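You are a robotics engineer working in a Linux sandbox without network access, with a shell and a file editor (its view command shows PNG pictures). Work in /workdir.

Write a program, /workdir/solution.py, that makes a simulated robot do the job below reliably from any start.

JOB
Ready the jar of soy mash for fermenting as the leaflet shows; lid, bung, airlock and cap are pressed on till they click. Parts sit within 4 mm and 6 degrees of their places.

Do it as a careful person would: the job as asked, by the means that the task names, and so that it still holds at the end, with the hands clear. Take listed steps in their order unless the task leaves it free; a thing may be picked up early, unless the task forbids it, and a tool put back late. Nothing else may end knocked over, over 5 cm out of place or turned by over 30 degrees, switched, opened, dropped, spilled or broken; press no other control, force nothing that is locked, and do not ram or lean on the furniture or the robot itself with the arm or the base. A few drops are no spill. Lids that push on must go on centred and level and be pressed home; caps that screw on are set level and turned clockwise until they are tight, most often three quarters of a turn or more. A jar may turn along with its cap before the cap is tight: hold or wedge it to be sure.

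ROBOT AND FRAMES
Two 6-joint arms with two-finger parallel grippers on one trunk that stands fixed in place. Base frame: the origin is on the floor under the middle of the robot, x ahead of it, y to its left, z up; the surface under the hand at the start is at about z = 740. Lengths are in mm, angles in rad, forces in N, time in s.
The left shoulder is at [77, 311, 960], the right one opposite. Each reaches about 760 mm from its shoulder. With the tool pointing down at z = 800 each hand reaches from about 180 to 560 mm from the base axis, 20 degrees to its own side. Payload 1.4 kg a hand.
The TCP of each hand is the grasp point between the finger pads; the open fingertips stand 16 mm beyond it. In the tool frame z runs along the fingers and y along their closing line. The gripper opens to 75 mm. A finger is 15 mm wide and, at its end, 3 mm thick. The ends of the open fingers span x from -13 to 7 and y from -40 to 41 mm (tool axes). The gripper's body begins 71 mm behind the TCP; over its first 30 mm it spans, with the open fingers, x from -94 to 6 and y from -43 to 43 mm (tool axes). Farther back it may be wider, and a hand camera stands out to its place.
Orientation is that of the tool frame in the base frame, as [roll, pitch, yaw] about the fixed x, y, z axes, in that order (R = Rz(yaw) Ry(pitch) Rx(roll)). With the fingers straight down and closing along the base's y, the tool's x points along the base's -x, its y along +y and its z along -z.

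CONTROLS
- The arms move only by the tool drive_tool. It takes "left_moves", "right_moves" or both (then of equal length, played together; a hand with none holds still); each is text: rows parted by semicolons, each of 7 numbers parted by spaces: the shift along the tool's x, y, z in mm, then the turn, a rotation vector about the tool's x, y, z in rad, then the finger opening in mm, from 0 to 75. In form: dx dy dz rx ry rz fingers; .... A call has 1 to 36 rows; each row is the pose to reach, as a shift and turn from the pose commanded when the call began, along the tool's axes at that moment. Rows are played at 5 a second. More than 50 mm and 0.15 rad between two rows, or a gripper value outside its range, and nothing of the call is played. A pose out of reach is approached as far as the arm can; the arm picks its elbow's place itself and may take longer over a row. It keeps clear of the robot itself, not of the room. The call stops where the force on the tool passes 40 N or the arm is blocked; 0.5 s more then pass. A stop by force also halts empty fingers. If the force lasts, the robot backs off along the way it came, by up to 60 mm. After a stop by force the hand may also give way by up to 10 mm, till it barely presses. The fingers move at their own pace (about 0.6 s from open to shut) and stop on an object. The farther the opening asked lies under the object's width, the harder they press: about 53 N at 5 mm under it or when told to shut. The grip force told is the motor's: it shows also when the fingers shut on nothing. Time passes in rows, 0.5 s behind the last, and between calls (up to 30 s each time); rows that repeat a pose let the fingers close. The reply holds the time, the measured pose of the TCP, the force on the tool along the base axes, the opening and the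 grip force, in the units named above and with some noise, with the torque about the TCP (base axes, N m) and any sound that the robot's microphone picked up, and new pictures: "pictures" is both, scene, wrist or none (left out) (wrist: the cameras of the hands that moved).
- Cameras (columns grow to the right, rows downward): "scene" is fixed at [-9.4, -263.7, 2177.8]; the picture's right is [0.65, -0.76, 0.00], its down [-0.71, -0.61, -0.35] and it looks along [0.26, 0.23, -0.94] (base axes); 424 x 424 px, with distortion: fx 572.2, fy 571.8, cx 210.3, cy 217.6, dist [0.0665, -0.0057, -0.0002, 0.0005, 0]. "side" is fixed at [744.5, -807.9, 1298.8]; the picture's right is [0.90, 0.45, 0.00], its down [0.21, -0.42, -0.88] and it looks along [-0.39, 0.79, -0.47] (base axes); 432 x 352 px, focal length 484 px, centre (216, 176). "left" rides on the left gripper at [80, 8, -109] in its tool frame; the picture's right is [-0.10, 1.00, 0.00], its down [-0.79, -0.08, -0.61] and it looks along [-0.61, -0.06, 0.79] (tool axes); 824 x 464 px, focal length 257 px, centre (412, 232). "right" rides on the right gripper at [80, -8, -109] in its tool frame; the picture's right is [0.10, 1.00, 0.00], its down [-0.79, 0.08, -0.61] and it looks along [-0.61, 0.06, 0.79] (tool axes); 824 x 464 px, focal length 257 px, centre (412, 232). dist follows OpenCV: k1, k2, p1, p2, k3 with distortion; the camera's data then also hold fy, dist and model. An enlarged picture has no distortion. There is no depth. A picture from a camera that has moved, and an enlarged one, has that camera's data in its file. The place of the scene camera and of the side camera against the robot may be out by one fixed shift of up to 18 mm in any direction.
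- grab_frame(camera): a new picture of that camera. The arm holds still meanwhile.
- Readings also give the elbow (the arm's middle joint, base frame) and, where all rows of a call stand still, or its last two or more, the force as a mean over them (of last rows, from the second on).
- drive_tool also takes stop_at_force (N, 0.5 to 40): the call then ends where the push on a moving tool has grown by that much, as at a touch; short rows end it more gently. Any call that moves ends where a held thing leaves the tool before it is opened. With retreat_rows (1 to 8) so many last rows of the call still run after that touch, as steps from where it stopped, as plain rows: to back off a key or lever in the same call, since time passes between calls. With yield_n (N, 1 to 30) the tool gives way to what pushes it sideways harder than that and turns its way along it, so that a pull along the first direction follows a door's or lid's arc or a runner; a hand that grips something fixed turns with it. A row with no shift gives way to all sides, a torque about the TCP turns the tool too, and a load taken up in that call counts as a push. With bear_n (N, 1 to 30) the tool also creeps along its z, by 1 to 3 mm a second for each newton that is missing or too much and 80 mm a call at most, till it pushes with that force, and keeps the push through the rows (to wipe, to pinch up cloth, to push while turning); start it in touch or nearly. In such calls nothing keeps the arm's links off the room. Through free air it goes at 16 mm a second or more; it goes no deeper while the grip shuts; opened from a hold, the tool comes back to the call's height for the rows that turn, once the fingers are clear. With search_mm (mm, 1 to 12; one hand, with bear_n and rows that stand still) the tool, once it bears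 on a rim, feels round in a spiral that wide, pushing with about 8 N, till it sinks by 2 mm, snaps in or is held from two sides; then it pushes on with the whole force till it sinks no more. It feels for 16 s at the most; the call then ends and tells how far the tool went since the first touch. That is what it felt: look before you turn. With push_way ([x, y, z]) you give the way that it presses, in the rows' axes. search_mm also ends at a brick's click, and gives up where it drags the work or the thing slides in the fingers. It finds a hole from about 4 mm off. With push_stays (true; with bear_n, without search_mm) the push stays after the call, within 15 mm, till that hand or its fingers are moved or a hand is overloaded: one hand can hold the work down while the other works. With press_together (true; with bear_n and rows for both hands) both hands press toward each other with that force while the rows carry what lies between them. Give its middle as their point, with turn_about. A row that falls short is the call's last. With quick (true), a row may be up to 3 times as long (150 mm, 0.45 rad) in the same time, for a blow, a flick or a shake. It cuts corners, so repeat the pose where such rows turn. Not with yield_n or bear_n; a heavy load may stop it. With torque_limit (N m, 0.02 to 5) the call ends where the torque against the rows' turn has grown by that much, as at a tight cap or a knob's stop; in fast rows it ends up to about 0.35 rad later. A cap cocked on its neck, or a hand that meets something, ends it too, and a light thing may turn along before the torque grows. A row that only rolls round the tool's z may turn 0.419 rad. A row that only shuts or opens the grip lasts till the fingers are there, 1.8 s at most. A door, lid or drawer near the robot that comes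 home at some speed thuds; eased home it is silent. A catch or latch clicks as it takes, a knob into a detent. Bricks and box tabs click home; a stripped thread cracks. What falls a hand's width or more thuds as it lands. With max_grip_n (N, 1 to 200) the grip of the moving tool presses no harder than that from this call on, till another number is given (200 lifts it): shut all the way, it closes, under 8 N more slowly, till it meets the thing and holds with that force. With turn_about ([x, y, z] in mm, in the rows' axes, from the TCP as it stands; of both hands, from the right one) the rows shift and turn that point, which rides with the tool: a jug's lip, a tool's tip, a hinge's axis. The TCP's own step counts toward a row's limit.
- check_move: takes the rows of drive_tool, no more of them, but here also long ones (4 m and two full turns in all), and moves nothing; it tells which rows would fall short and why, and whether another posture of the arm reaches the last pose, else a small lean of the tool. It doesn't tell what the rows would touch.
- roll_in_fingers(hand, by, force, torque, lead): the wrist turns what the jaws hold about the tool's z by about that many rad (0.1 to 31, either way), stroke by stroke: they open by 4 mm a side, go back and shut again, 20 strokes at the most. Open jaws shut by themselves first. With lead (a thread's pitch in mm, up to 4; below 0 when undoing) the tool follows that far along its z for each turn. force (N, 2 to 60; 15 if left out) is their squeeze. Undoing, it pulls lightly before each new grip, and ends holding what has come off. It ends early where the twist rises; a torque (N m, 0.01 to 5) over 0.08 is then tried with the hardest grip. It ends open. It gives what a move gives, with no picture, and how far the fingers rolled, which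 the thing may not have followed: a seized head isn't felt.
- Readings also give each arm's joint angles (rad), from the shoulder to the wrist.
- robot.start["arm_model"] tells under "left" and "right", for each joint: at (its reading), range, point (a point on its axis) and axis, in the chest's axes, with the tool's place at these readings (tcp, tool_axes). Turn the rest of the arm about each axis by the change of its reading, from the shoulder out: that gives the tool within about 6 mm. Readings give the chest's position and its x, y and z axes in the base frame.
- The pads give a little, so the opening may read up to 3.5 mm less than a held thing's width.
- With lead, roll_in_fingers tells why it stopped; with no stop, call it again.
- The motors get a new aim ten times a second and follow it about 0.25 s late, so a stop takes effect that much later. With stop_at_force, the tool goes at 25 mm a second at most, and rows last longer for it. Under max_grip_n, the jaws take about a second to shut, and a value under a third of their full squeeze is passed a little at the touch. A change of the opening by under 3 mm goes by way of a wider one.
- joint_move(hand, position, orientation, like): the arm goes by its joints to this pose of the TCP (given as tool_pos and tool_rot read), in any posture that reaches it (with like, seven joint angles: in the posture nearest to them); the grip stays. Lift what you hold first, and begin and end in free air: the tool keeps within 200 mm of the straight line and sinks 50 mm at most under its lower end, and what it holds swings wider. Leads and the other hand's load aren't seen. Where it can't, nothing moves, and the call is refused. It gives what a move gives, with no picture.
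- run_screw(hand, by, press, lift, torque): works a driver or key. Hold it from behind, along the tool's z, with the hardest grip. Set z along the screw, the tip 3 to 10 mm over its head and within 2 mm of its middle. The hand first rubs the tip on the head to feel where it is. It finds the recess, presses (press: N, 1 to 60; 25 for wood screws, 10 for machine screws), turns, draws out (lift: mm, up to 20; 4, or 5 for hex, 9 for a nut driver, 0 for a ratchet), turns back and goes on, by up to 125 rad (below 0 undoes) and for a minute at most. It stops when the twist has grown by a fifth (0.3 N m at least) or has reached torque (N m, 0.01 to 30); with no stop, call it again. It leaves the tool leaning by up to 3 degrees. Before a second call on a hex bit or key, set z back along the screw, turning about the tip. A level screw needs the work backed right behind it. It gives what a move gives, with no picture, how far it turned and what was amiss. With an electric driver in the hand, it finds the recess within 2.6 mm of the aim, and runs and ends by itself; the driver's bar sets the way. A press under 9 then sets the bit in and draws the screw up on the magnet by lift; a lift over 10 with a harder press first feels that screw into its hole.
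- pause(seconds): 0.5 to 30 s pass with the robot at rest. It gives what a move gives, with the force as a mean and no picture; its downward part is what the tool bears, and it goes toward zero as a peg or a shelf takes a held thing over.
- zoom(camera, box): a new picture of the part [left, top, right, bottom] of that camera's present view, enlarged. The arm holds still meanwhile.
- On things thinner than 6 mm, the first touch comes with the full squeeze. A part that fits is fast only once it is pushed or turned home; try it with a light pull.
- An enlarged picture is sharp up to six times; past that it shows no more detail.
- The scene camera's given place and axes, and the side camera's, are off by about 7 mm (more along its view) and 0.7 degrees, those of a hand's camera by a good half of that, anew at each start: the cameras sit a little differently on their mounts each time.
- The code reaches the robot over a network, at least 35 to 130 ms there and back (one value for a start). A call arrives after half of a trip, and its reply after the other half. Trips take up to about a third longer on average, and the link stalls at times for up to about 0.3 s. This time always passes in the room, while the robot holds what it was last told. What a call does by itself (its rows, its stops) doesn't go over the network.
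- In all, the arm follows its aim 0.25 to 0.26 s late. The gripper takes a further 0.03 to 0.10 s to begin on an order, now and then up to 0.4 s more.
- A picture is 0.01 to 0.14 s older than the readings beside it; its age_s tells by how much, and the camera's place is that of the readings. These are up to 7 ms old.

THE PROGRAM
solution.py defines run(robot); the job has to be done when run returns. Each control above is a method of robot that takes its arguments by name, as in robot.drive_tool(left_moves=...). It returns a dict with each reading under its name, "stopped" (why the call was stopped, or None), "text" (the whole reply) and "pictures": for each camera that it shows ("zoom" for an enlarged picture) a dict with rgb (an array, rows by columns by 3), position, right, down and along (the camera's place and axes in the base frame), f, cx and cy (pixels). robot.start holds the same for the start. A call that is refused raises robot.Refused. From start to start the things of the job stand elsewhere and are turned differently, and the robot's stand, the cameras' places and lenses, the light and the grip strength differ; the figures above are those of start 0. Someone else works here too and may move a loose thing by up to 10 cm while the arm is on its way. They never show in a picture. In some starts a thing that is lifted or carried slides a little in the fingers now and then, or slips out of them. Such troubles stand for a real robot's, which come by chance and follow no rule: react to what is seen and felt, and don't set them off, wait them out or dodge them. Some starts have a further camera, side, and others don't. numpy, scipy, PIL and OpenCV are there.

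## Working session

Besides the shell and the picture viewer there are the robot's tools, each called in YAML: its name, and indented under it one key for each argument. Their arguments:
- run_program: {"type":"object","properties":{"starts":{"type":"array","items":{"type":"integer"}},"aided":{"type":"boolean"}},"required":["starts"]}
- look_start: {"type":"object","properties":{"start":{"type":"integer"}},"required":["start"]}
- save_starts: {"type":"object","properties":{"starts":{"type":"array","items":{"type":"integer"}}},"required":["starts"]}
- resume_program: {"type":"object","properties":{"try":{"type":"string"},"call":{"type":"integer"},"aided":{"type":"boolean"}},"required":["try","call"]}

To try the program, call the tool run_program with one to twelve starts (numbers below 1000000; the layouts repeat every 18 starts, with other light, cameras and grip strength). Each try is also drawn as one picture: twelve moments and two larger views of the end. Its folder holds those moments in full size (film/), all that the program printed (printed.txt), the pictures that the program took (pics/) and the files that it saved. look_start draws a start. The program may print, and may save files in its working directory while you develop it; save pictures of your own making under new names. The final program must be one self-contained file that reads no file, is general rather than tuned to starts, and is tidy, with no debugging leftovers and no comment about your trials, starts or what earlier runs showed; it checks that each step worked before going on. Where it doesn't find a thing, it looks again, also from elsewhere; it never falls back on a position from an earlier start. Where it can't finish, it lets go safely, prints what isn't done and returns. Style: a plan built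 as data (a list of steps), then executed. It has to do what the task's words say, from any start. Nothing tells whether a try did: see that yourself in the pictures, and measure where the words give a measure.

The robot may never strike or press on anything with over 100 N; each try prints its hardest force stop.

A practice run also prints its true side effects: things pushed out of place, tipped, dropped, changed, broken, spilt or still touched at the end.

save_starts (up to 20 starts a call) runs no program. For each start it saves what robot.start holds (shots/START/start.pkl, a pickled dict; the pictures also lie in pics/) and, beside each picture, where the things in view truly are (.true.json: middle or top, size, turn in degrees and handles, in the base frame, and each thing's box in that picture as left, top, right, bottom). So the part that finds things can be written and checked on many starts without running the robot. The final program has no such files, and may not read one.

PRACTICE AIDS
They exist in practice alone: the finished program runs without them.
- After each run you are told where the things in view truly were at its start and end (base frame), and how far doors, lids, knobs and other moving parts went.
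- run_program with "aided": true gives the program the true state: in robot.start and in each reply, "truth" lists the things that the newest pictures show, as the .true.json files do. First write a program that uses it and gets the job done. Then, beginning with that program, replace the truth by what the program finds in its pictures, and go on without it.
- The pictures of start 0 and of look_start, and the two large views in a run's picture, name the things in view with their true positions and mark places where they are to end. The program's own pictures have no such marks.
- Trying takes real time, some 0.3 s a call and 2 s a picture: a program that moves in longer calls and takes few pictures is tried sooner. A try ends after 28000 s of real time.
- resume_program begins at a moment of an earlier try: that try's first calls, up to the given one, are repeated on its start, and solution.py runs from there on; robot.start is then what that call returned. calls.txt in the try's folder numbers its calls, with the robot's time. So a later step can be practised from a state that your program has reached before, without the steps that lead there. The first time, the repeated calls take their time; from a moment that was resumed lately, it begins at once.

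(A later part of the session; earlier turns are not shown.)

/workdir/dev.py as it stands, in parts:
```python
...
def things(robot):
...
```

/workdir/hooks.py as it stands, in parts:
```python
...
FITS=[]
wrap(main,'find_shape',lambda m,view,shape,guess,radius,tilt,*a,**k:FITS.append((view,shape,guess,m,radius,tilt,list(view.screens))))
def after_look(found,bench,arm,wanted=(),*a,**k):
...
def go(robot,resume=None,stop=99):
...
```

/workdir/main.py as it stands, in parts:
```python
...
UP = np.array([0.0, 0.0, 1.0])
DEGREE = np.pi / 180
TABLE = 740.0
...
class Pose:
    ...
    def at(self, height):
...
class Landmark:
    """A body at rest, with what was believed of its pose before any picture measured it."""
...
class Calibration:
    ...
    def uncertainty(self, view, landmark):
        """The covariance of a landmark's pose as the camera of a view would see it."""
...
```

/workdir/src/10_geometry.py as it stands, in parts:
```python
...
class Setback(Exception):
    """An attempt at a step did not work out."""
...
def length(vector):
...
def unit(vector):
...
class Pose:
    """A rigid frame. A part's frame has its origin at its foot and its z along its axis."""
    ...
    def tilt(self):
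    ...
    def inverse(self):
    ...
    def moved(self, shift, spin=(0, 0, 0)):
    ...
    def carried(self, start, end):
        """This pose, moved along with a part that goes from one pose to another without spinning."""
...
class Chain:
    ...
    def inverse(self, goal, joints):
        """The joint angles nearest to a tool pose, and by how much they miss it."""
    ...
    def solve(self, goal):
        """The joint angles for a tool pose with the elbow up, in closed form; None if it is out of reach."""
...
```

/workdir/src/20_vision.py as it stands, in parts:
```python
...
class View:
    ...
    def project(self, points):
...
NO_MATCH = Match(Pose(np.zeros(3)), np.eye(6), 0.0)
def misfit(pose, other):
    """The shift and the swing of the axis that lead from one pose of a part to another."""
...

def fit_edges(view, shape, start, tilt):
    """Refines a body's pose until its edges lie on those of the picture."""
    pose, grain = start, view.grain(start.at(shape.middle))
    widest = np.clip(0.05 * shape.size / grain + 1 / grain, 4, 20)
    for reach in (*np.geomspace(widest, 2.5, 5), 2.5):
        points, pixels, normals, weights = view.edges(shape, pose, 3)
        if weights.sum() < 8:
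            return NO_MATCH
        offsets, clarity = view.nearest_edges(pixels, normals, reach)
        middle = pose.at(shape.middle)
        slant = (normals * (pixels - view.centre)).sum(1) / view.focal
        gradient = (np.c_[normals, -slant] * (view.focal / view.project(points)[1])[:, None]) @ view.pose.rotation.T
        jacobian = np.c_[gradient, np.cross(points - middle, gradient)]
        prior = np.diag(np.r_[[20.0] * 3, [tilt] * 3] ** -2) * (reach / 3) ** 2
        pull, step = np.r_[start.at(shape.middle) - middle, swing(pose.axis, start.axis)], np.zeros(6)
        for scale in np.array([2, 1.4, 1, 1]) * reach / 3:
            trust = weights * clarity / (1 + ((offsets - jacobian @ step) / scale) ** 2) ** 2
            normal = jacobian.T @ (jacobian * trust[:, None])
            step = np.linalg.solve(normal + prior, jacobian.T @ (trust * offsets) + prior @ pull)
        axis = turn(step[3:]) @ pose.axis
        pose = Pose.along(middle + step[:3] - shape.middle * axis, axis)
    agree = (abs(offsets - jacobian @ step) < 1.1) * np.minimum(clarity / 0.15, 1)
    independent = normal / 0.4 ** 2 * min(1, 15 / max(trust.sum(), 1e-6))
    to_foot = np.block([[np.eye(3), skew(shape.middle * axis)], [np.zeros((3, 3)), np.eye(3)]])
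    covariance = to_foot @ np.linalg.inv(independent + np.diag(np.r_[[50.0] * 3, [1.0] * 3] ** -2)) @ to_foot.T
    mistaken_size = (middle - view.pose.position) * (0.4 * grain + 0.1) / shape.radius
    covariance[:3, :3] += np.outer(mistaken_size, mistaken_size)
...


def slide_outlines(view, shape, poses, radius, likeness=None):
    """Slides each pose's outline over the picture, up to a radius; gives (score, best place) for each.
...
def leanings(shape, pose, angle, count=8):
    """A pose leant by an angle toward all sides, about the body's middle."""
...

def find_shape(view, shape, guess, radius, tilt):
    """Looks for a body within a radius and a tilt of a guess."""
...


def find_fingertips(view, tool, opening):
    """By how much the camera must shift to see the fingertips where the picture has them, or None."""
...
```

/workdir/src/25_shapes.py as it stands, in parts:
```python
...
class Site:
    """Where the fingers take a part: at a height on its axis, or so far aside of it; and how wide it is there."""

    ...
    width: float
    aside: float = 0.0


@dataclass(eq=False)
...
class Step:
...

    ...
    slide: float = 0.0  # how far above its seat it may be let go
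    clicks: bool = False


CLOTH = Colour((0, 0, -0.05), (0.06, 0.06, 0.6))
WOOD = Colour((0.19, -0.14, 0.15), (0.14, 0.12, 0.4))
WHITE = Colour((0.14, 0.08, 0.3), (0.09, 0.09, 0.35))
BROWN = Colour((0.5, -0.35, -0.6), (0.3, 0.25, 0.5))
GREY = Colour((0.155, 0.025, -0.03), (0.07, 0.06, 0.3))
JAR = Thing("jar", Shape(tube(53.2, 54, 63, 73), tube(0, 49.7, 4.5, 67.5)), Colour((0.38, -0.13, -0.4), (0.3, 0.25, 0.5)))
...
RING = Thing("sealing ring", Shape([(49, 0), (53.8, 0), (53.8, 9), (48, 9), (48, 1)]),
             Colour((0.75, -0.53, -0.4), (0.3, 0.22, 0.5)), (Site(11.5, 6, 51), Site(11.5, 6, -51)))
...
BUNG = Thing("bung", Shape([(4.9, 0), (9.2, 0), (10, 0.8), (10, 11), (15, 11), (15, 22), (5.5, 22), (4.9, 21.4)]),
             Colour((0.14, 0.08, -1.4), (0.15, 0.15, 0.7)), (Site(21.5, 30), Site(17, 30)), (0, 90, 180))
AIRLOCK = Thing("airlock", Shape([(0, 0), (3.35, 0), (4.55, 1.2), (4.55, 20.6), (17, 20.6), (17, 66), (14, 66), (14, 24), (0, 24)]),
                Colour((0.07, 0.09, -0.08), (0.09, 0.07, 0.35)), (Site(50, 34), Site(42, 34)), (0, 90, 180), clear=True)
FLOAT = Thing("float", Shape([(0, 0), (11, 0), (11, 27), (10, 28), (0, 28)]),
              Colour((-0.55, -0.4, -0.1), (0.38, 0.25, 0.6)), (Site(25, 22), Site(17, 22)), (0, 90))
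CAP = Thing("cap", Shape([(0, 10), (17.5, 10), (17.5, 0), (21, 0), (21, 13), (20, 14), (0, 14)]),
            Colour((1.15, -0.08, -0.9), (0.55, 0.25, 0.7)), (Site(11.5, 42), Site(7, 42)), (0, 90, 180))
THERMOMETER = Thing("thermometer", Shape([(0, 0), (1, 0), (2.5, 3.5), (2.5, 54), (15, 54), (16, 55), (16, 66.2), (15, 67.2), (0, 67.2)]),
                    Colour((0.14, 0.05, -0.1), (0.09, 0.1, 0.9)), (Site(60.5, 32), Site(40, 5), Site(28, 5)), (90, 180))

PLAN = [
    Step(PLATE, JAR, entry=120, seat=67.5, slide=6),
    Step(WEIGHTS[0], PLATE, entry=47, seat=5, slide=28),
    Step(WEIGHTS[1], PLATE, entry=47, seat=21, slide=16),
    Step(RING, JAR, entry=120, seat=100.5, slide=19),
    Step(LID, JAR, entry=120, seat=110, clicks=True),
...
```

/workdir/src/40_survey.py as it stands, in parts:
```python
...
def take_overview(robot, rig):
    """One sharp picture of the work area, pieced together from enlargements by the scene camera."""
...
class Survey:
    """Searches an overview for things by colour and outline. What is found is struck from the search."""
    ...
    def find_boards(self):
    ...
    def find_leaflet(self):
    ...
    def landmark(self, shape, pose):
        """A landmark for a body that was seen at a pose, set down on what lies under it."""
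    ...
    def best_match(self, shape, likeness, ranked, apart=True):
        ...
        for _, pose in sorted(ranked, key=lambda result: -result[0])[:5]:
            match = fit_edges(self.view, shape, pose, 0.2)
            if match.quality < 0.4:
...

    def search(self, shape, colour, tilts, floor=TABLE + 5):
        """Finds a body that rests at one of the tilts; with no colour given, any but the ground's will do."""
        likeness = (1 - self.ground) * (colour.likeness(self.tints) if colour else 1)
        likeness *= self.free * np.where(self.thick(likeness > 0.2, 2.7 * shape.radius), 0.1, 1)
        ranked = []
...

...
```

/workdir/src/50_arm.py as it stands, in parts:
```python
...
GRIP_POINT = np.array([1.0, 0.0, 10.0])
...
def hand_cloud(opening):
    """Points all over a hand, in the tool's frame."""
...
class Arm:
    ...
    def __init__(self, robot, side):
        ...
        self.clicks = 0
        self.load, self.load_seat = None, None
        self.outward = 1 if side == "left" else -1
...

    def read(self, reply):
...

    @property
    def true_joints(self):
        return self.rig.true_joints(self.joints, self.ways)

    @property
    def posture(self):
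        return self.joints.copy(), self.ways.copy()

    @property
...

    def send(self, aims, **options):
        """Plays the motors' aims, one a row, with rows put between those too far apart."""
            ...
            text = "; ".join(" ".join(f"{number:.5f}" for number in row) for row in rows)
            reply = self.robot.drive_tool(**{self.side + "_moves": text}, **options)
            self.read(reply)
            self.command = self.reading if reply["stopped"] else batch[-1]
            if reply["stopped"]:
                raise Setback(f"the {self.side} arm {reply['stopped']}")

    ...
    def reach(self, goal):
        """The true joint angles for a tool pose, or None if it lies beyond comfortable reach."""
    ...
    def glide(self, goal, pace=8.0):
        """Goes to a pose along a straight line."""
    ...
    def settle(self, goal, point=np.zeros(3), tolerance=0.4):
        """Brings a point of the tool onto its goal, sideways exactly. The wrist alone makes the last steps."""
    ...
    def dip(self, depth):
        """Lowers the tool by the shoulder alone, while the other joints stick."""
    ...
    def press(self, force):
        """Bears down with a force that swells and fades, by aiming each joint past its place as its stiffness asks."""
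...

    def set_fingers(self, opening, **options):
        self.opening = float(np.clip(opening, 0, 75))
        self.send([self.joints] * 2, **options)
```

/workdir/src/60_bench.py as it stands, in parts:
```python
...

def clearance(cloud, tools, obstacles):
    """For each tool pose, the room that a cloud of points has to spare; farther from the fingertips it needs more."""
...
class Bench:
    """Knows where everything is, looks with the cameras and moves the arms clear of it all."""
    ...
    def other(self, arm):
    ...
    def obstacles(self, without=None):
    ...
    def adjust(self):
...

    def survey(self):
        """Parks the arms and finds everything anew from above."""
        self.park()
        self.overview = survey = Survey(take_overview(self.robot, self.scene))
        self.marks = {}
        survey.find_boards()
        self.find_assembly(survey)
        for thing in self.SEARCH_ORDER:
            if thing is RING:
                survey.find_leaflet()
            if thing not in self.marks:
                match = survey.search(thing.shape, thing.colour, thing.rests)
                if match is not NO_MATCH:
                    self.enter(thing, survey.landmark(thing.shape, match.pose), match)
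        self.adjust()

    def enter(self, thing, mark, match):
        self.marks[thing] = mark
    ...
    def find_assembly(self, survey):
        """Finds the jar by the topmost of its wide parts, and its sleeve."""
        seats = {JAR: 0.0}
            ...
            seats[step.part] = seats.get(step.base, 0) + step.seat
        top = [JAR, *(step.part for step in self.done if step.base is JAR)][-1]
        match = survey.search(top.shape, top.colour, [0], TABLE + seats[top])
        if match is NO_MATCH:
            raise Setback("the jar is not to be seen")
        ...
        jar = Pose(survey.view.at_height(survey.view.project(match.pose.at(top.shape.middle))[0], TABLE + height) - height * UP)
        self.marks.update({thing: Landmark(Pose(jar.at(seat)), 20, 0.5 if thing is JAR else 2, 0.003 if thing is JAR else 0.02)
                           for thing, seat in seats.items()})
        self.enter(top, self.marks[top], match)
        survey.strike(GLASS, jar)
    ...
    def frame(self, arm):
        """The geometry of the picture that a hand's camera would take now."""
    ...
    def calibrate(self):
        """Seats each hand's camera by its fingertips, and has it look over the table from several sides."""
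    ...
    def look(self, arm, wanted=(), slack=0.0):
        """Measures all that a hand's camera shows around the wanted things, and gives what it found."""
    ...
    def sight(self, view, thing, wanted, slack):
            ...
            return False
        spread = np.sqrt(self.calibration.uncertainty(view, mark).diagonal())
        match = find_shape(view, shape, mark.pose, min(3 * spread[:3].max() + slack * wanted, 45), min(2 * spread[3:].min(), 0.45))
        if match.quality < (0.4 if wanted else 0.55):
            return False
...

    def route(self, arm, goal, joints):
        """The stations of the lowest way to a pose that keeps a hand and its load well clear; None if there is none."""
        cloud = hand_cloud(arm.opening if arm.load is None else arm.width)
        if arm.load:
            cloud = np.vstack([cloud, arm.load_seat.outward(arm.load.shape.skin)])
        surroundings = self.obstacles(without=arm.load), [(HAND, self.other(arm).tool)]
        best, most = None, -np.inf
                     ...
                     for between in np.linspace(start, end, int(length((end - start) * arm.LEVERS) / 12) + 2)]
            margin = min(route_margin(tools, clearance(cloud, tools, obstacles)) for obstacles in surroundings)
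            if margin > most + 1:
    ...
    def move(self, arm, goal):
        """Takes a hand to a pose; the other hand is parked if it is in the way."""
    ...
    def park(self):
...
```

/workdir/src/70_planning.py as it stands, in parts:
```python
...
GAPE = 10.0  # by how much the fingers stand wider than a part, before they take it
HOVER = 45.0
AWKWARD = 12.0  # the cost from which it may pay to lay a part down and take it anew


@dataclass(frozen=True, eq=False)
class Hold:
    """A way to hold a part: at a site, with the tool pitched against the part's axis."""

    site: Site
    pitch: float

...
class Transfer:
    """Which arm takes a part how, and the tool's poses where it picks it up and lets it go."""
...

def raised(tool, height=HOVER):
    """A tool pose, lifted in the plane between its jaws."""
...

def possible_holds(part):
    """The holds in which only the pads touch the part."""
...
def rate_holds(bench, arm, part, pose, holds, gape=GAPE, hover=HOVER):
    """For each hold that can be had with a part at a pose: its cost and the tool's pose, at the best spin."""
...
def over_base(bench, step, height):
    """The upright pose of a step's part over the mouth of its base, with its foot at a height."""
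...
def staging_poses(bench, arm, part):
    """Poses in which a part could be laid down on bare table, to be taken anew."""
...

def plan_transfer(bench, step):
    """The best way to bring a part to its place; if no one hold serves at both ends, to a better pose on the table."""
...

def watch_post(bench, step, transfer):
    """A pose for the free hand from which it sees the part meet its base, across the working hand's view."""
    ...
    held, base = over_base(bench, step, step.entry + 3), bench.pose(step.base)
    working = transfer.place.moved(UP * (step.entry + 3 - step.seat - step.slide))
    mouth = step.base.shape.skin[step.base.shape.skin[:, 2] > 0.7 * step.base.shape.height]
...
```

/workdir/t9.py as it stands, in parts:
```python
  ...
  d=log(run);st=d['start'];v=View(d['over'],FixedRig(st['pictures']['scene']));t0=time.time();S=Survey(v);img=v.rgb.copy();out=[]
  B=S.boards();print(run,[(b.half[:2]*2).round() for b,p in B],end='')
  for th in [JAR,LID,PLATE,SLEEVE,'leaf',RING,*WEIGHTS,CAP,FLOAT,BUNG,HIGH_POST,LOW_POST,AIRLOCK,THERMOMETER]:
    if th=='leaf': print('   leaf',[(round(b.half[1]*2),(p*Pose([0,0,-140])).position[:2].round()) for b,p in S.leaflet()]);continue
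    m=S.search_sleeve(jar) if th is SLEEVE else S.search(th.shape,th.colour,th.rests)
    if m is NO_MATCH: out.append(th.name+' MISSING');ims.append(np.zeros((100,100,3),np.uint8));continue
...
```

View /tmp/a.png

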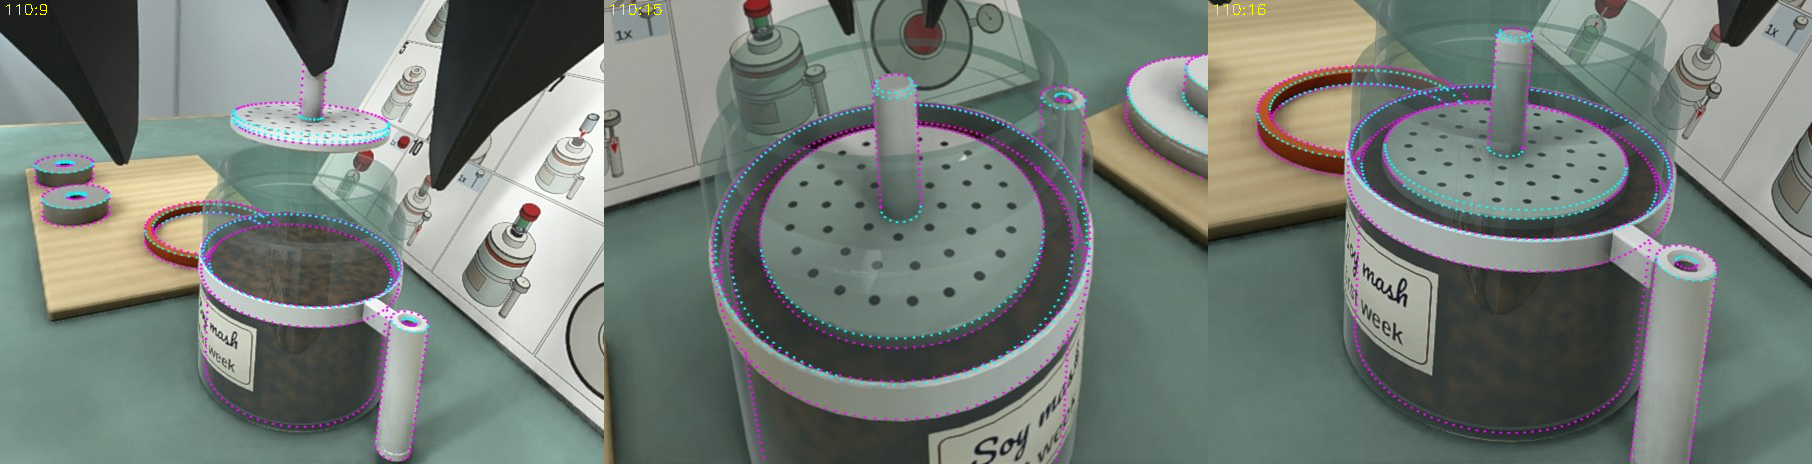

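```bash
cd /workdir && python3 - <<'EOF'
p='src/20_vision.py';s=open(p).read()
s=s.replace('''def fit_edges(view, shape, start, tilt):
    """Refines a body's pose until its edges lie on those of the picture."""
    pose, grain = start, view.grain(start.at(shape.middle))
''','''def fit_edges(view, shape, start, depth, tilt):
    """Refines a body's pose until its edges lie on those of the picture; it starts right to about a depth and a tilt."""
    pose, grain = start, view.grain(start.at(shape.middle))
    prior = np.diag(np.r_[[20.0] * 3, [tilt] * 3] ** -2)
    prior[:3, :3] += np.outer(*[unit(start.at(shape.middle) - view.pose.position) / depth] * 2)
''')
s=s.replace('''        prior = np.diag(np.r_[[20.0] * 3, [tilt] * 3] ** -2) * (reach / 3) ** 2
''','')
s=s.replace('''            normal = jacobian.T @ (jacobian * trust[:, None])
            step = np.linalg.solve(normal + prior, jacobian.T @ (trust * offsets) + prior @ pull)
''','''            trust *= min(1, 15 / max(trust.sum(), 1e-6)) / (reach / 6) ** 2
            normal = jacobian.T @ (jacobian * trust[:, None])
            step = np.linalg.solve(normal + prior, jacobian.T @ (trust * offsets) + prior @ pull)
''')
s=s.replace('''    independent = normal / 0.4 ** 2 * min(1, 15 / max(trust.sum(), 1e-6))
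''','').replace('np.linalg.inv(independent +','np.linalg.inv(normal +')
s=s.replace('''(0.4 * grain + 0.1) / shape.radius''','''(0.008 + (0.4 * grain + 0.05) / shape.radius)''')
a=s.index('def find_shape(');b=s.index('def find_fingertips')
s=s[:a]+'''def find_shape(view, shape, guess, radius, depth, tilt):
    """Looks for a body within a radius of a guess whose depth and tilt have these standard deviations."""
    outward = guess.at(shape.middle) - view.pose.position
    depths = int(min(2.5 * depth / length(outward), 0.16) / 0.04)
    poses = [guess]
    for ring in range(1, min(int(tilt / (3.5 * DEGREE)), 3) + 1):
        poses += leanings(shape, guess, ring * 8 * DEGREE, 6 * ring)
    poses = [pose.moved(outward * 0.04 * k) for pose in poses for k in sorted(range(-depths, depths + 1), key=abs)]
    ranked = sorted(slide_outlines(view, shape, poses, radius), key=lambda result: -result[0])
    starts = [pose for _, pose in ranked[:3]] + [guess] * (len(poses) > 1)
    matches = [fit_edges(view, shape, pose, max(depth, 2), max(tilt, 1.5 * DEGREE)) for pose in starts]
    return max(matches, key=lambda match: match.quality)


'''+s[b:]
open(p,'w').write(s)

p='src/40_survey.py';s=open(p).read()
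s=s.replace('fit_edges(self.view, shape, pose, 0.2)','fit_edges(self.view, shape, pose, 30, 0.3)')
s=s.replace('''    def search(self, shape, colour, tilts, floor=TABLE + 5):
        """Finds a body that rests at one of the tilts; with no colour given, any but the ground's will do."""
        likeness = (1 - self.ground) * (colour.likeness(self.tints) if colour else 1)
''','''    def around(self, place, radius):
        """A map that is one within a radius of a place and zero elsewhere."""
        middle = tuple(self.view.project(place)[0].astype(int).tolist())
        return cv2.circle(np.zeros_like(self.free), middle, int(radius / self.grain), 1, -1)

    def search(self, shape, likeness, tilts, floor=TABLE + 5):
        """Finds a body that rests at one of the tilts, given how likely each pixel belongs to it."""
        likeness = (1 - self.ground) * likeness
''')
open(p,'w').write(s)

p='src/60_bench.py';s=open(p).read()
a=s.index('    def survey(self):');b=s.index('    def enter(')
s=s[:a]+'''    def survey(self):
        """Parks the arms and finds everything anew from above."""
        self.park()
        self.overview = survey = Survey(take_overview(self.robot, self.scene))
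        survey.find_boards()
        self.find_assembly(survey)
        for thing in self.SEARCH_ORDER:
            if thing is RING:
                survey.find_leaflet()
            if thing not in self.marks:
                match = survey.search(thing.shape, thing.colour.likeness(survey.tints), thing.rests)
                if match is not NO_MATCH:
                    self.enter(thing, survey.landmark(thing.shape, match.pose), match)
        self.adjust()

'''+s[b:]
s=s.replace('''        """Finds the jar by the topmost of its wide parts, and its sleeve."""''','''        """Finds the jar by the topmost of its wide parts, and its sleeve; forgets what lay on the table."""''')
s=s.replace('''        top = [JAR, *(step.part for step in self.done if step.base is JAR)][-1]
        match = survey.search(top.shape, top.colour, [0], TABLE + seats[top])
''','''        top = [thing for thing in seats if thing.shape.radius > 50][-1]
        likeness = survey.around(self.pose(JAR).at(seats[top]), 190) if self.done else JAR.colour.likeness(survey.tints)
        match = survey.search(top.shape, likeness, [0], TABLE + seats[top] + top.shape.corners[:, 1].min())
''')
s=s.replace('''        self.marks.update({thing: Landmark(Pose(jar.at(seat)), 20, 0.5 if thing is JAR else 2, 0.003 if thing is JAR else 0.02)
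                           for thing, seat in seats.items()})
''','''        self.marks = {arm.load: self.marks[arm.load] for arm in self.arms if arm.load}
        self.marks.update({thing: Landmark(Pose(jar.at(seat)), 3, 1.5, 0.02) for thing, seat in seats.items()})
        self.marks[JAR] = Landmark(jar, 20 if top is JAR else 3, 0.5, 0.003)
''')
s=s.replace('''        spread = np.sqrt(self.calibration.uncertainty(view, mark).diagonal())
        match = find_shape(view, shape, mark.pose, min(3 * spread[:3].max() + slack * wanted, 45), min(2 * spread[3:].min(), 0.45))
''','''        covariance, ray = self.calibration.uncertainty(view, mark), unit(mark.pose.position - view.pose.position)
        spread, slack = np.sqrt(covariance.diagonal()), slack * wanted
        match = find_shape(view, shape, mark.pose, min(3 * spread[:3].max() + slack, 45),
                           np.sqrt(ray @ covariance[:3, :3] @ ray) + slack / 4, np.median(spread[3:]))
''')
s=s.replace('''    def route(self, arm, goal, joints):
        """The stations of the lowest way to a pose that keeps a hand and its load well clear; None if there is none."""
        cloud = hand_cloud(arm.opening if arm.load is None else arm.width)
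        if arm.load:
            cloud = np.vstack([cloud, arm.load_seat.outward(arm.load.shape.skin)])
''','''    def lift(self, arm, least):
        """Raises a hand straight up, until it and its load are clear of all things."""
        tools = [raised(arm.tool, min(height, HOVER)).moved(UP * max(height - HOVER, 0)) for height in range(least, 140, 5)]
        tools = list(itertools.takewhile(lambda tool: arm.reach(tool) is not None, tools)) or tools[:1]
        gaps = clearance(arm.cloud, tools, self.obstacles(without=arm.load))
        arm.glide(tools[np.argmax(gaps.clip(max=18))], 6)

    def route(self, arm, goal, joints):
        """The stations of the lowest way to a pose that keeps a hand and its load well clear; None if there is none."""
''').replace('clearance(cloud, tools, obstacles)) for obstacles in surroundings','clearance(arm.cloud, tools, obstacles)) for obstacles in surroundings')
s=s.replace('''def clearance(''','''HOVER = 45


def raised(tool, height=HOVER):
    """A tool pose, lifted in the plane between its jaws."""
    jaws = tool.rotation[:, 1]
    return tool.moved(height * unit(UP - jaws * jaws[2]))


def clearance(''',1)
open(p,'w').write(s)

p='src/50_arm.py';s=open(p).read()
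s=s.replace('''    def send(self''','''    @property
    def cloud(self):
        """Points on the hand and its load, in the tool's frame."""
        if self.load is None:
            return hand_cloud(self.opening)
        return np.vstack([hand_cloud(self.width), self.load_seat.outward(self.load.shape.skin)])

    def send(self''')
s=s.replace('self.load, self.load_seat = None, None','self.load = self.load_seat = self.hold = None')
s=s.replace('''            reply = self.robot.drive_tool(**{self.side + "_moves": text}, **options)
''','''            try:
                reply = self.robot.drive_tool(**{self.side + "_moves": text})
            except self.robot.Refused as refusal:
                raise Setback(f"the {self.side} arm refused a move: {refusal}") from refusal
''').replace('def send(self, aims, **options)','def send(self, aims)').replace('def set_fingers(self, opening, **options)','def set_fingers(self, opening)').replace('[self.joints] * 2, **options','[self.joints] * 2')
s=s.replace('''f"the {self.side} arm {reply['stopped']}"''','''f"the {self.side} arm stopped: {reply['stopped']}"''')
s+='''
    def grips(self, site):
        """Shuts the fingers and tells whether they have something as wide as a site between them."""
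        self.set_fingers(0)
        return max(site.width - 5, 0.8) < self.width < site.width + 2
'''
open(p,'w').write(s)

p='src/70_planning.py';s=open(p).read()
s=s.replace('HOVER = 45.0\n','')
a=s.index('def raised(');b=s.index('def possible_holds');s=s[:a]+s[b:]
a=s.index('def plan_transfer(');b=s.index('def watch_post')
s=s[:a]+'''def rate_places(bench, arm, step, holds):
    """For each hold in which an arm can do a step: its cost and the tool's pose where the part may be let go."""
    rated = rate_holds(bench, arm, step.part, over_base(bench, step, step.seat + step.slide), holds, 6, step.depth + 35)
    return {hold: (cost + hold.site.cost + ((hold.pitch - 0.6) / 0.35) ** 2, tool) for hold, (cost, tool) in rated.items()}


def plan_transfer(bench, step):
    """The best way to bring a part to its place; if no one hold serves at both ends, to a better pose on the table."""
    part, holds = step.part, possible_holds(step.part)
    places = {arm: rate_places(bench, arm, step, holds) for arm in bench.arms}
    transfers = [Transfer(cost + places[arm][hold][0], arm, hold, tool, places[arm][hold][1]) for arm in bench.arms
                 for hold, (cost, tool) in rate_holds(bench, arm, part, bench.pose(part), places[arm]).items()]
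    for arm in bench.arms if all(transfer.cost > AWKWARD for transfer in transfers) else []:
        picks = rate_holds(bench, arm, part, bench.pose(part), holds)
        for pose in staging_poses(bench, arm, part) if picks else []:
            onward = [cost + places[heir][hold][0] for heir in bench.arms
                      for hold, (cost, _) in rate_holds(bench, heir, part, pose, places[heir]).items()]
            for hold, (cost, tool) in (rate_holds(bench, arm, part, pose, picks) if onward else {}).items():
                cost += picks[hold][0] + min(onward) + AWKWARD / 2
                transfers.append(Transfer(cost, arm, hold, picks[hold][1], tool, final=False))
    if not transfers:
        raise Setback(f"the {part.name} cannot be taken as it lies")
    return min(transfers, key=lambda transfer: transfer.cost)


'''+s[b:]
s=s.replace('step.entry + 3 - step.seat - step.slide','step.depth + 3')
open(p,'w').write(s)

p='src/25_shapes.py';s=open(p).read()
s=s.replace('''    aside: float = 0.0
''','''    aside: float = 0.0
    cost: float = 0.0
''').replace('''    clicks: bool = False
''','''    clicks: bool = False

    @property
    def depth(self):
        """How far the part must be led in."""
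        return self.entry - self.seat - self.slide
''')
s=s.replace('Site(17, 30)','Site(17, 30, cost=1)').replace('Site(42, 34)','Site(42, 34, cost=1)').replace('Site(17, 22)','Site(17, 22, cost=1)').replace('Site(7, 42)','Site(7, 42, cost=1)').replace('Site(40, 5), Site(28, 5)','Site(40, 5, cost=2), Site(28, 5, cost=3)')
open(p,'w').write(s)
EOF
cat > src/80_work.py <<'EOF'
# ---------------------------------------------------------------------------------- the work

def take(bench, step):
    """Measures a part from close by and picks it up; gives the transfer that this begins."""
    part = step.part
    for thing in part, step.base:
        if thing not in bench.marks:
            raise Setback(f"the {thing.name} is not to be seen")
    for _ in range(4):
        transfer, before = plan_transfer(bench, step), bench.pose(part)
        arm, watcher = transfer.arm, bench.other(transfer.arm)
        arm.opening = 75.0
        bench.move(arm, raised(transfer.pick))
        bench.move(watcher, watch_post(bench, step, transfer) if transfer.final else watcher.parking)
        if part not in bench.look(arm, [part], slack=12):
            raise Setback(f"the {part.name} is not where it was")
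        change = misfit(before, bench.pose(part))
        if length(change[:3]) < 6 and length(change[3:]) < 6 * DEGREE:
            break
    tool, site = transfer.pick.carried(before, bench.pose(part)), transfer.hold.site
    arm.opening = site.width + GAPE
    arm.glide(raised(tool, 30))
    arm.glide(tool, 5)
    arm.settle(tool, GRIP_POINT, 1.0)
    if not arm.grips(site):
        raise Setback(f"the fingers missed the {part.name}")
    arm.load, arm.load_seat, arm.hold = part, arm.tool.inverse() * bench.pose(part), transfer.hold
    bench.lift(arm, 40)
    return transfer


def resume(bench, step):
    """The transfer that goes on with a part still in a hand; None if there is no such part."""
    for arm in bench.arms:
        if arm.load:
            for cost, tool in rate_places(bench, arm, step, [arm.hold]).values():
                return Transfer(cost, arm, arm.hold, arm.tool, tool)
            put_aside(bench, arm)
    return None


def release(bench, arm):
    """Lets go of the load and lifts the hand off it."""
    bench.marks[arm.load] = Landmark(bench.pose(arm.load), 5, 5, 0.15)
    arm.load = None
    arm.set_fingers(arm.width + 8)
    bench.lift(arm, 30)


def lay_down(bench, arm, tool):
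    bench.move(arm, raised(tool))
    arm.glide(tool, 5)
    release(bench, arm)


def put_aside(bench, arm):
    """Lays the load on bare table."""
    places = [place for pose in staging_poses(bench, arm, arm.load)
              for place in rate_holds(bench, arm, arm.load, pose, [arm.hold]).values()]
    if not places:
        raise Setback(f"there is no room for the {arm.load.name}")
    lay_down(bench, arm, min(places, key=lambda place: place[0])[1])


def watch(bench, arm, step, slack):
    """Measures the held part and its base with both hands' cameras."""
    bench.marks[step.part] = Landmark(bench.pose(step.part), 1.5 + slack / 4, 1.5 + slack / 4, (2 + slack / 2) * DEGREE)
    found = []
    for hand in arm, bench.other(arm):
        found += bench.look(hand, [step.part, step.base], slack)
        arm.load_seat = arm.tool.inverse() * bench.marks[step.part].pose
    for thing in step.part, step.base:
        if thing not in found:
            raise Setback(f"the {thing.name} is not to be seen")


def tool_for(bench, arm, pose):
    """The tool pose that brings the load to a pose."""
    return arm.tool.carried(bench.pose(arm.load), pose)


def align(bench, arm, step):
    """Brings the held part upright and centred, just over the mouth of its base."""
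    for _ in range(6):
        goal = tool_for(bench, arm, over_base(bench, step, step.entry + 3))
        if length(goal.position - arm.tool.position) > 4:
            arm.glide(goal, 4)
        arm.settle(goal, arm.load_seat.position)
        watch(bench, arm, step, 0)
        miss = misfit(bench.pose(step.part), over_base(bench, step, step.entry + 3))
        if length(miss[:2]) < 0.7 and abs(miss[2]) < 2 and length(miss[3:]) < 2 * DEGREE:
            return
    raise Setback(f"the {step.part.name} does not come into line")


def lower(bench, arm, step):
    """Lowers the held part into its base, as far as there is room for the fingers; tells whether it went in."""
    heights = np.linspace(step.seat + step.slide, step.seat, int(step.slide) + 1)
    tools = [tool_for(bench, arm, over_base(bench, step, height)) for height in heights]
    fits = clearance(hand_cloud(arm.width + 9), tools, bench.obstacles(without=step.part)) > 0
    goal = tools[max(np.cumprod(fits).sum() - 1, 0)]
    depth = arm.tool.position[2] - goal.position[2]
    arm.dip(min(depth, 8))
    if depth > 10:
        arm.glide(goal, 3)
    return arm.tool.position[2] - goal.position[2] < max(0.45 * depth, 4)


def press_home(arm, clicks):
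    """Presses harder each time, until one more click has been heard."""
    for force in 10, 16, 22, 28:
        if arm.clicks > clicks:
            break
        arm.press(force)
    return arm.clicks > clicks


def insert(bench, step, transfer):
    """Carries the held part to its base, puts it home and lets go."""
    arm = transfer.arm
    bench.move(arm, transfer.place.moved(UP * (step.depth + 25)))
    bench.move(bench.other(arm), watch_post(bench, step, transfer))
    watch(bench, arm, step, 12)
    arm.glide(tool_for(bench, arm, over_base(bench, step, step.entry + 14)))
    for _ in range(3):
        align(bench, arm, step)
        clicks = arm.clicks
        if lower(bench, arm, step):
            if step.clicks:
                press_home(arm, clicks)
            return release(bench, arm)
        arm.glide(tool_for(bench, arm, over_base(bench, step, step.entry + 10)), 4)
        watch(bench, arm, step, 5)
    raise Setback(f"the {step.part.name} does not go in")


def check(bench, step):
    """Measures whether a part sits in its place; a no is measured twice."""
    for arms in bench.arms, bench.arms[::-1]:
        bench.marks[step.part] = Landmark(over_base(bench, step, step.seat), 2.5, 3, 0.06)
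        found = [thing for arm in arms for thing in bench.look(arm, [step.part, step.base], 5)]
        miss = misfit(bench.pose(step.part), over_base(bench, step, step.seat))
        if step.part in found and length(miss[:2]) < 4 and abs(miss[2]) < 3 and length(miss[3:]) < 5 * DEGREE:
            return True
    if step.part not in found:
        raise Setback(f"the {step.part.name} is not to be seen in its place")
    return False


def fit(bench, step):
    """Does one step of the plan."""
    for _ in range(4):
        transfer = resume(bench, step) or take(bench, step)
        if not transfer.final:
            lay_down(bench, transfer.arm, transfer.place)
            continue
        insert(bench, step, transfer)
        if check(bench, step):
            return
    raise Setback(f"the {step.part.name} does not stay in its place")


def withdraw(bench):
    """Frees the hands after a setback. A part that is still well held stays in its hand."""
    for arm in bench.arms:
        if arm.load and not arm.grips(arm.hold.site):
            bench.marks.pop(arm.load)
            arm.load = None
        if not arm.load and arm.opening == 0:
            arm.set_fingers(arm.width + 8)
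        bench.lift(arm, 10)
EOF
cat > src/90_run.py <<'EOF'
def carry_out(bench):
    """Works through the plan. After a setback it withdraws, looks over the whole table again and goes on."""
    setbacks = 0
    while len(bench.done) < len(PLAN) and setbacks < 4:
        step = PLAN[len(bench.done)]
        try:
            if setbacks:
                withdraw(bench)
                bench.survey()
            fit(bench, step)
            bench.done.append(step)
            setbacks = 0
        except Setback as setback:
            print(f"Setback: {setback}.")
            setbacks += 1
    bench.park()


def run(robot):
    bench = Bench(robot)
    bench.survey()
    bench.calibrate()
    carry_out(bench)
EOF
python3 build.py
sed -i 's/lambda m,view,shape,guess,radius,tilt,\*a,\*\*k:FITS.append((view,shape,guess,m,radius,tilt,/lambda m,view,shape,guess,radius,*a,**k:FITS.append((view,shape,guess,m,radius,a,/' hooks.py
sed -i 's/S.search(th.shape,th.colour,th.rests)/S.search(th.shape,th.colour.likeness(S.tints),th.rests)/; s/B=S.boards()/S.find_boards();B=S.boards()/; s/if th==.leaf.: print.*/if th=="leaf": S.find_leaflet();continue/' t9.py; python3 t9.py; python3 t11.py 020_start110 | cut -c1-100
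```

```text
019_start100 [array([281., 192.]), array([192., 280.])]    jar 0.72/0.40, lid 0.92/0.61, late 0.82/0.64, eeve 0.83/0.90, ring 0.98/0.57, ight 0.89/0.59, ight 0.85/0.49, cap 0.85/0.47, loat 0.75/0.56, bung 0.94/0.56, post 0.94/0.41, post 0.94/0.61, lock 0.95/0.67, eter 0.85/0.41 21.0s
019_start104 [array([282., 192.]), array([282., 192.])]    jar 0.57/0.27 T6, lid 0.95/0.65, late 0.91/0.76, eeve 0.91/0.97, ring 0.97/0.58, ight 0.90/0.60, ight 0.86/0.57, cap 0.85/0.60, loat 0.81/0.65, bung 0.93/0.56, post 0.93/0.43, post 0.91/0.60, lock 0.73/0.50, eter 0.81/0.42 24.6s
020_start108 [array([193., 284.]), array([285., 194.])]    jar 0.77/0.48, lid 0.93/0.56, late 0.85/0.62, eeve 0.70/0.63, ring 0.94/0.64, ight 0.90/0.64, ight 0.89/0.63, cap 0.85/0.65, loat 0.85/0.60, bung 0.91/0.67, post 0.94/0.49, post 0.94/0.64, lock 0.91/0.67, eter 0.72/0.40 23.6s
020_start110 [array([191., 279.]), array([192., 281.])]    jar 0.74/0.42, lid 0.89/0.56, late 0.88/0.70, eeve 0.89/0.93, ring 0.98/0.55, ight 0.83/0.54, ight 0.83/0.51, cap 0.87/0.74, loat 0.92/0.68, bung 0.95/0.47, post 0.93/0.39, post 0.94/0.57, lock 0.92/0.68, eter 0.66/0.34 T18 22.9s
020_start112 [array([190., 280.]), array([278., 189.])]    jar 0.70/0.46, lid 0.94/0.57, late 0.79/0.62, eeve 0.85/0.92, ring 0.96/0.59, ight 0.91/0.64, ight 0.90/0.63, cap 0.80/0.54, loat 0.80/0.42, bung 0.89/0.59, post 0.92/0.62, post 0.82/0.56, lock 0.90/0.48, eter 0.74/0.41 17.6s
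020_start114 [array([192., 283.]), array([192., 281.])]    jar 0.78/0.50, lid 0.84/0.62, late 0.91/0.76, eeve 0.74/0.77, ring 0.94/0.68 T5, ight 0.78/0.60, ight 0.77/0.53, cap 0.64/0.47, loat 0.87/0.76, bung 0.81/0.48, post 0.93/0.65, post 0.92/0.55, lock 0.87/0.62, eter 0.65/0.42 25.5s
020_start115 [array([279., 190.]), array([283., 192.])]    jar 0.69/0.43, lid 0.91/0.57, late 0.87/0.68, eeve 0.81/0.87, ring 0.98/0.56, ight 0.84/0.54, ight 0.79/0.51, cap 0.88/0.66, loat 0.84/0.51, bung 0.94/0.55, post 0.94/0.39, post 0.93/0.53, lock 0.92/0.64, eter 0.74/0.34 24.2s
020_start120 [array([194., 285.]), array([282., 193.])]    jar 0.81/0.45, lid 0.93/0.72, late 0.86/0.71, eeve 0.90/0.91, ring 0.98/0.61, ight 0.92/0.65, ight 0.91/0.63, cap 0.75/0.48, loat 0.83/0.62, bung 0.80/0.62, post 0.82/0.47, post 0.83/0.47, lock 0.89/0.66, eter 0.81/0.45 T5 23.8s
020_start125 [array([193., 281.]), array([194., 285.])]    jar 0.71/0.44, lid 0.88/0.57, late 0.87/0.73, eeve 0.87/0.90, ring 0.98/0.60, ight 0.85/0.54, ight 0.81/0.53, cap 0.86/0.48, loat 0.81/0.71, bung 0.94/0.61, post 0.94/0.38, post 0.92/0.51, lock 0.91/0.76, eter 0.84/0.32 29.9s
020_start110 survey 28s []
ng plate l F c0.5 h39/0 ph  36 az  12 p 36 q[-0.2  0.6  1.9  0.   1.6  0. ] | az -24 p 36  W [424. -
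t weight l F c1.4 h15/0 ph  30 az  -3 p 30 q[-0.   0.4  2.3 -0.1  1.5 -0.1] | az -24 p 30  W [371.  
d weight l F c1.3 h15/0 ph  30 az  20 p 30 q[-0.2  0.4  2.3 -0.1  1.6  0.1] | az -24 p 30  W [371.  
ing ring l F c2.0 h12/-51 ph  36 az -24 p 36 q[ 0.3  0.6  2.  -0.1  1.5 -0.1] | az -36 p 36  W [ 396
lid      r F c1.7 h25/0 ph  36 az  13 p 36 q[0.3 0.7 1.8 0.  1.6 0.1] | az  36 p 36  W [426. 199. 92
bung     r F c2.7 h22/0 ph  42 az   6 p 42 q[ 0.2  0.3  2.6 -0.5  1.6  0. ] | az  48 p 42  W [426. 1
airlock  r F c1.6 h50/0 ph  42 az  12 p 43 q[ 0.1  0.7  1.8 -0.1  1.5 -0.1] | az  36 p 42  W [426. 1
float    r F c2.3 h25/0 ph  42 az -16 p 42 q[-0.1  0.8  1.7 -0.1  1.7  0.1] | az  36 p 42  W [ 426. 
cap      r F c2.9 h12/0 ph  42 az  40 p 42 q[ 0.6  0.4  2.7 -0.6  1.5 -0.1] | az  36 p 42  W [ 475. 
rmometer r F c2.8 h60/0 ph  54 az 153 p 40 q[0.4 0.9 1.8 1.  1.1 0.7] | az  60 p 54  W [385.  61. 88
```

run_program:
  starts: [110,111,116,119]
  aided: true

```text
start 110: the program ran to its end; ended at 462 s after 266 calls; force stops 0; side effects: jar weight0 is still touched; picture: runs/023_start110/film.png
truly, at the start (base frame, mm): mash jar middle [514.0, 45.0, 800.0], turned -82.0 degrees; pressing plate middle [528.0, 380.0, 773.0], turned -90.0 degrees; stoneware weight middle [423.0, 385.0, 758.0], turned -90.0 degrees; stoneware weight middle [423.0, 295.0, 758.0], turned -90.0 degrees; sealing ring middle [518.0, 215.0, 754.0], turned -90.0 degrees; airlock float middle [583.0, -372.0, 754.0], turned -101.0 degrees; dial thermometer middle [238.0, -96.0, 750.0], turned -108.0 degrees; jar lid middle [529.0, -148.0, 765.0], turned -19.0 degrees; bored bung middle [394.0, -254.0, 761.0], turned 5.0 degrees; airlock middle [574.0, -250.0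, 783.0], turned 23.0 degrees; airlock cap middle [329.0, -120.0, 747.0], turned 49.0 degrees; airlock board middle [483.0, -210.0, 765.0], turned -90.0 degrees; weight board middle [483.0, 290.0, 745.0], turned -90.0 degrees
truly, at the end (base frame, mm): mash jar middle [515.0, 46.0, 800.0], turned -83.0 degrees; pressing plate middle [513.0, 68.0, 829.0], turned -129.0 degrees; stoneware weight middle [412.0, 126.0, 1013.0], turned -168.0 degrees; stoneware weight middle [512.0, 67.0, 819.0], turned -124.0 degrees; sealing ring middle [518.0, 215.0, 754.0], turned -90.0 degrees; airlock float middle [583.0, -372.0, 754.0], turned -101.0 degrees; dial thermometer middle [238.0, -96.0, 750.0], turned -108.0 degrees; jar lid middle [529.0, -148.0, 765.0], turned -19.0 degrees; bored bung middle [394.0, -254.0, 761.0], turned 5.0 degrees; airlock middle [574.0, -250.0, 783.0], turned 23.0 degrees; airlock cap middle [329.0, -120.0, 747.0], turned 49.0 degrees; weight board middle [483.0, 290.0, 745.0], turned -90.0 degrees; jar leaflet middle [743.0, 95.0, 873.0], turned -96.0 degrees; airlock board middle [483.0, -210.0, 765.0], turned -90.0 degrees
Setback: the second weight does not come into line.
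Setback: the left arm has no clear way.
Setback: the left arm has no clear way.
Setback: the left arm has no clear way.
rry_out
    bench.park()
    ~~~~~~~~~~^^
  File "/workdir/main.py", line 1335, in park
    self.move(arm, arm.parking)
    ~~~~~~~~~^^^^^^^^^^^^^^^^^^
  File "/workdir/main.py", line 1330, in move
    raise Setback(f"the {arm.side} arm has no clear way")
main.Setback: the left arm has no clear way

start 111: the program ran to its end; ended at 594 s after 335 calls; force stops 0; side effects: jar lid is still touched; picture: runs/023_start111/film.png
truly, at the start (base frame, mm): mash jar middle [554.0, 52.0, 800.0], turned -83.0 degrees; pressing plate middle [676.0, 345.0, 763.0], turned 27.0 degrees; stoneware weight middle [473.0, 385.0, 758.0], turned -90.0 degrees; stoneware weight middle [473.0, 295.0, 758.0], turned -90.0 degrees; sealing ring middle [568.0, 215.0, 754.0], turned -90.0 degrees; airlock float middle [464.0, -41.0, 754.0], turned 8.0 degrees; dial thermometer middle [623.0, -342.0, 766.0], turned 174.0 degrees; jar lid middle [614.0, -125.0, 765.0], turned 91.0 degrees; bored bung middle [460.0, -213.0, 761.0], turned -100.0 degrees; airlock middle [399.0, -134.0, 773.0], turned 116.0 degrees; airlock cap middle [396.0, -312.0, 747.0], turned 179.0 degrees; weight board middle [533.0, 290.0, 745.0], turned -90.0 degrees
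truly, at the end (base frame, mm): mash jar middle [267.0, -468.0, 893.0], turned -120.0 degrees; pressing plate middle [281.0, -447.0, 921.0], turned -39.0 degrees; stoneware weight middle [279.0, -448.0, 911.0], turned -171.0 degrees; stoneware weight middle [282.0, -447.0, 927.0], turned -177.0 degrees; sealing ring middle [283.0, -454.0, 936.0], turned -133.0 degrees; airlock float middle [464.0, -41.0, 754.0], turned 8.0 degrees; dial thermometer middle [607.0, -545.0, 766.0], turned 180.0 degrees; jar lid middle [287.0, -455.0, 955.0], turned 78.0 degrees; bored bung middle [434.0, -431.0, 761.0], turned -97.0 degrees; airlock middle [399.0, -134.0, 773.0], turned 116.0 degrees; airlock cap middle [382.0, -320.0, 747.0], turned 155.0 degrees; airlock board middle [506.0, -427.0, 765.0], turned -85.0 degrees; weight board middle [533.0, 290.0, 745.0], turned -90.0 degrees
Setback: the right arm stopped: stopped in row 11 (right hand): the arm was blocked; the commanded pose is now the measured one.
Setback: the jar is not to be seen.
Setback: the jar is not to be seen.
Setback: the jar is not to be seen.

start 116: the program ran to its end; ended at 943 s after 515 calls; force stops 0; side effects: none; picture: runs/023_start116/film.png
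truly, at the start (base frame, mm): mash jar middle [500.0, -132.0, 800.0], turned -172.0 degrees; pressing plate middle [615.0, 206.0, 769.0], turned 138.0 degrees; stoneware weight middle [423.0, 235.0, 758.0], turned -90.0 degrees; stoneware weight middle [423.0, 145.0, 758.0], turned -90.0 degrees; sealing ring middle [518.0, 65.0, 754.0], turned -90.0 degrees; airlock float middle [411.0, -527.0, 754.0], turned 77.0 degrees; dial thermometer middle [565.0, -258.0, 756.0], turned 144.0 degrees; jar lid middle [609.0, -389.0, 761.0], turned -171.0 degrees; bored bung middle [467.0, -532.0, 751.0], turned -174.0 degrees; airlock middle [433.0, -342.0, 783.0], turned 89.0 degrees; airlock cap middle [465.0, -464.0, 757.0], turned 85.0 degrees; airlock board middle [472.0, -354.0, 765.0], turned -88.0 degrees; weight board middle [483.0, 140.0, 745.0], turned -90.0 degrees; gift box left front ear middle [223.0, -259.0, 581.0], turned to -0.0 degrees (shut 90.0, open 0.0); gift box left side middle [223.0, -157.0, 581.0], turned to 0.0 degrees (shut 90.0, open 0.0)
truly, at the end (base frame, mm): mash jar middle [499.0, -130.0, 800.0], turned -172.0 degrees; pressing plate middle [513.0, -123.0, 829.0], turned 97.0 degrees; stoneware weight middle [513.0, -123.0, 819.0], turned -122.0 degrees; stoneware weight middle [513.0, -122.0, 835.0], turned -117.0 degrees; sealing ring middle [518.0, 65.0, 754.0], turned -90.0 degrees; airlock float middle [411.0, -527.0, 754.0], turned 77.0 degrees; dial thermometer middle [565.0, -258.0, 756.0], turned 144.0 degrees; jar lid middle [609.0, -389.0, 761.0], turned -171.0 degrees; bored bung middle [467.0, -532.0, 751.0], turned -174.0 degrees; airlock middle [433.0, -342.0, 783.0], turned 89.0 degrees; airlock cap middle [465.0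, -464.0, 757.0], turned 85.0 degrees; airlock board middle [472.0, -354.0, 765.0], turned -88.0 degrees; weight board middle [483.0, 140.0, 745.0], turned -90.0 degrees
truly, parts that move: gift box left front ear turns from 90 (shut) to 0 (open) degrees: -0 at the start, -0 to -0 on the way, -0 at the end; gift box left side turns from 90 (shut) to 0 (open) degrees: 0 at the start, 0 to 0 on the way, 0 at the end
Setback: the second weight does not come into line.
Setback: there is no place from which to watch the jar.
Setback: there is no place from which to watch the jar.
Setback: there is no place from which to watch the jar.
Setback: there is no place from which to watch the jar.

start 119: the program ran to its end; ended at 660 s after 380 calls; force stops 0; side effects: jar thermometer on the floor; jar lid is still touched; picture: runs/023_start119/film.png
truly, at the start (base frame, mm): mash jar middle [566.0, 31.0, 800.0], turned -93.0 degrees; pressing plate middle [637.0, 407.0, 771.0], turned -81.0 degrees; stoneware weight middle [466.0, 377.0, 758.0], turned -90.0 degrees; stoneware weight middle [466.0, 287.0, 758.0], turned -90.0 degrees; sealing ring middle [562.0, 208.0, 754.0], turned -90.0 degrees; airlock float middle [378.0, -216.0, 754.0], turned 81.0 degrees; dial thermometer middle [412.0, -359.0, 750.0], turned -171.0 degrees; jar lid middle [482.0, -212.0, 765.0], turned -163.0 degrees; bored bung middle [380.0, -171.0, 751.0], turned -175.0 degrees; airlock middle [596.0, -341.0, 783.0], turned -43.0 degrees; airlock cap middle [659.0, -255.0, 747.0], turned -9.0 degrees; weight board middle [526.0, 283.0, 745.0], turned -90.0 degrees; airlock board middle [513.0, -209.0, 765.0], turned -90.0 degrees
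truly, at the end (base frame, mm): mash jar middle [277.0, -462.0, 893.0], turned -126.0 degrees; pressing plate middle [288.0, -441.0, 921.0], turned -152.0 degrees; stoneware weight middle [290.0, -440.0, 927.0], turned -175.0 degrees; stoneware weight middle [287.0, -442.0, 911.0], turned -152.0 degrees; sealing ring middle [292.0, -449.0, 936.0], turned -138.0 degrees; airlock float middle [378.0, -216.0, 754.0], turned 81.0 degrees; dial thermometer middle [298.0, 318.0, 34.0], turned -157.0 degrees; jar lid middle [295.0, -449.0, 956.0], turned -168.0 degrees; bored bung middle [380.0, -171.0, 751.0], turned -175.0 degrees; airlock middle [535.0, -530.0, 767.0], turned -12.0 degrees; airlock cap middle [659.0, -255.0, 747.0], turned -9.0 degrees; airlock board middle [455.0, -439.0, 765.0], turned -96.0 degrees; weight board middle [526.0, 283.0, 745.0], turned -90.0 degrees
truly, parts that move: gift box left lid wing turns from 90 (shut) to 0 (open) degrees: 0 at the start, 0 to 0 on the way, 0 at the end; gift box left back ear turns from 90 (shut) to 0 (open) degrees: 0 at the start, 0 to 0 on the way, 0 at the end; gift box left side turns from 90 (shut) to 0 (open) degrees: 0 at the start, 0 to 0 on the way, 0 at the end
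Setback: the right arm stopped: stopped in row 12 (right hand): the arm was blocked; the commanded pose is now the measured one.
Setback: the jar is not to be seen.
Setback: the jar is not to be seen.
Setback: the jar is not to be seen.
```

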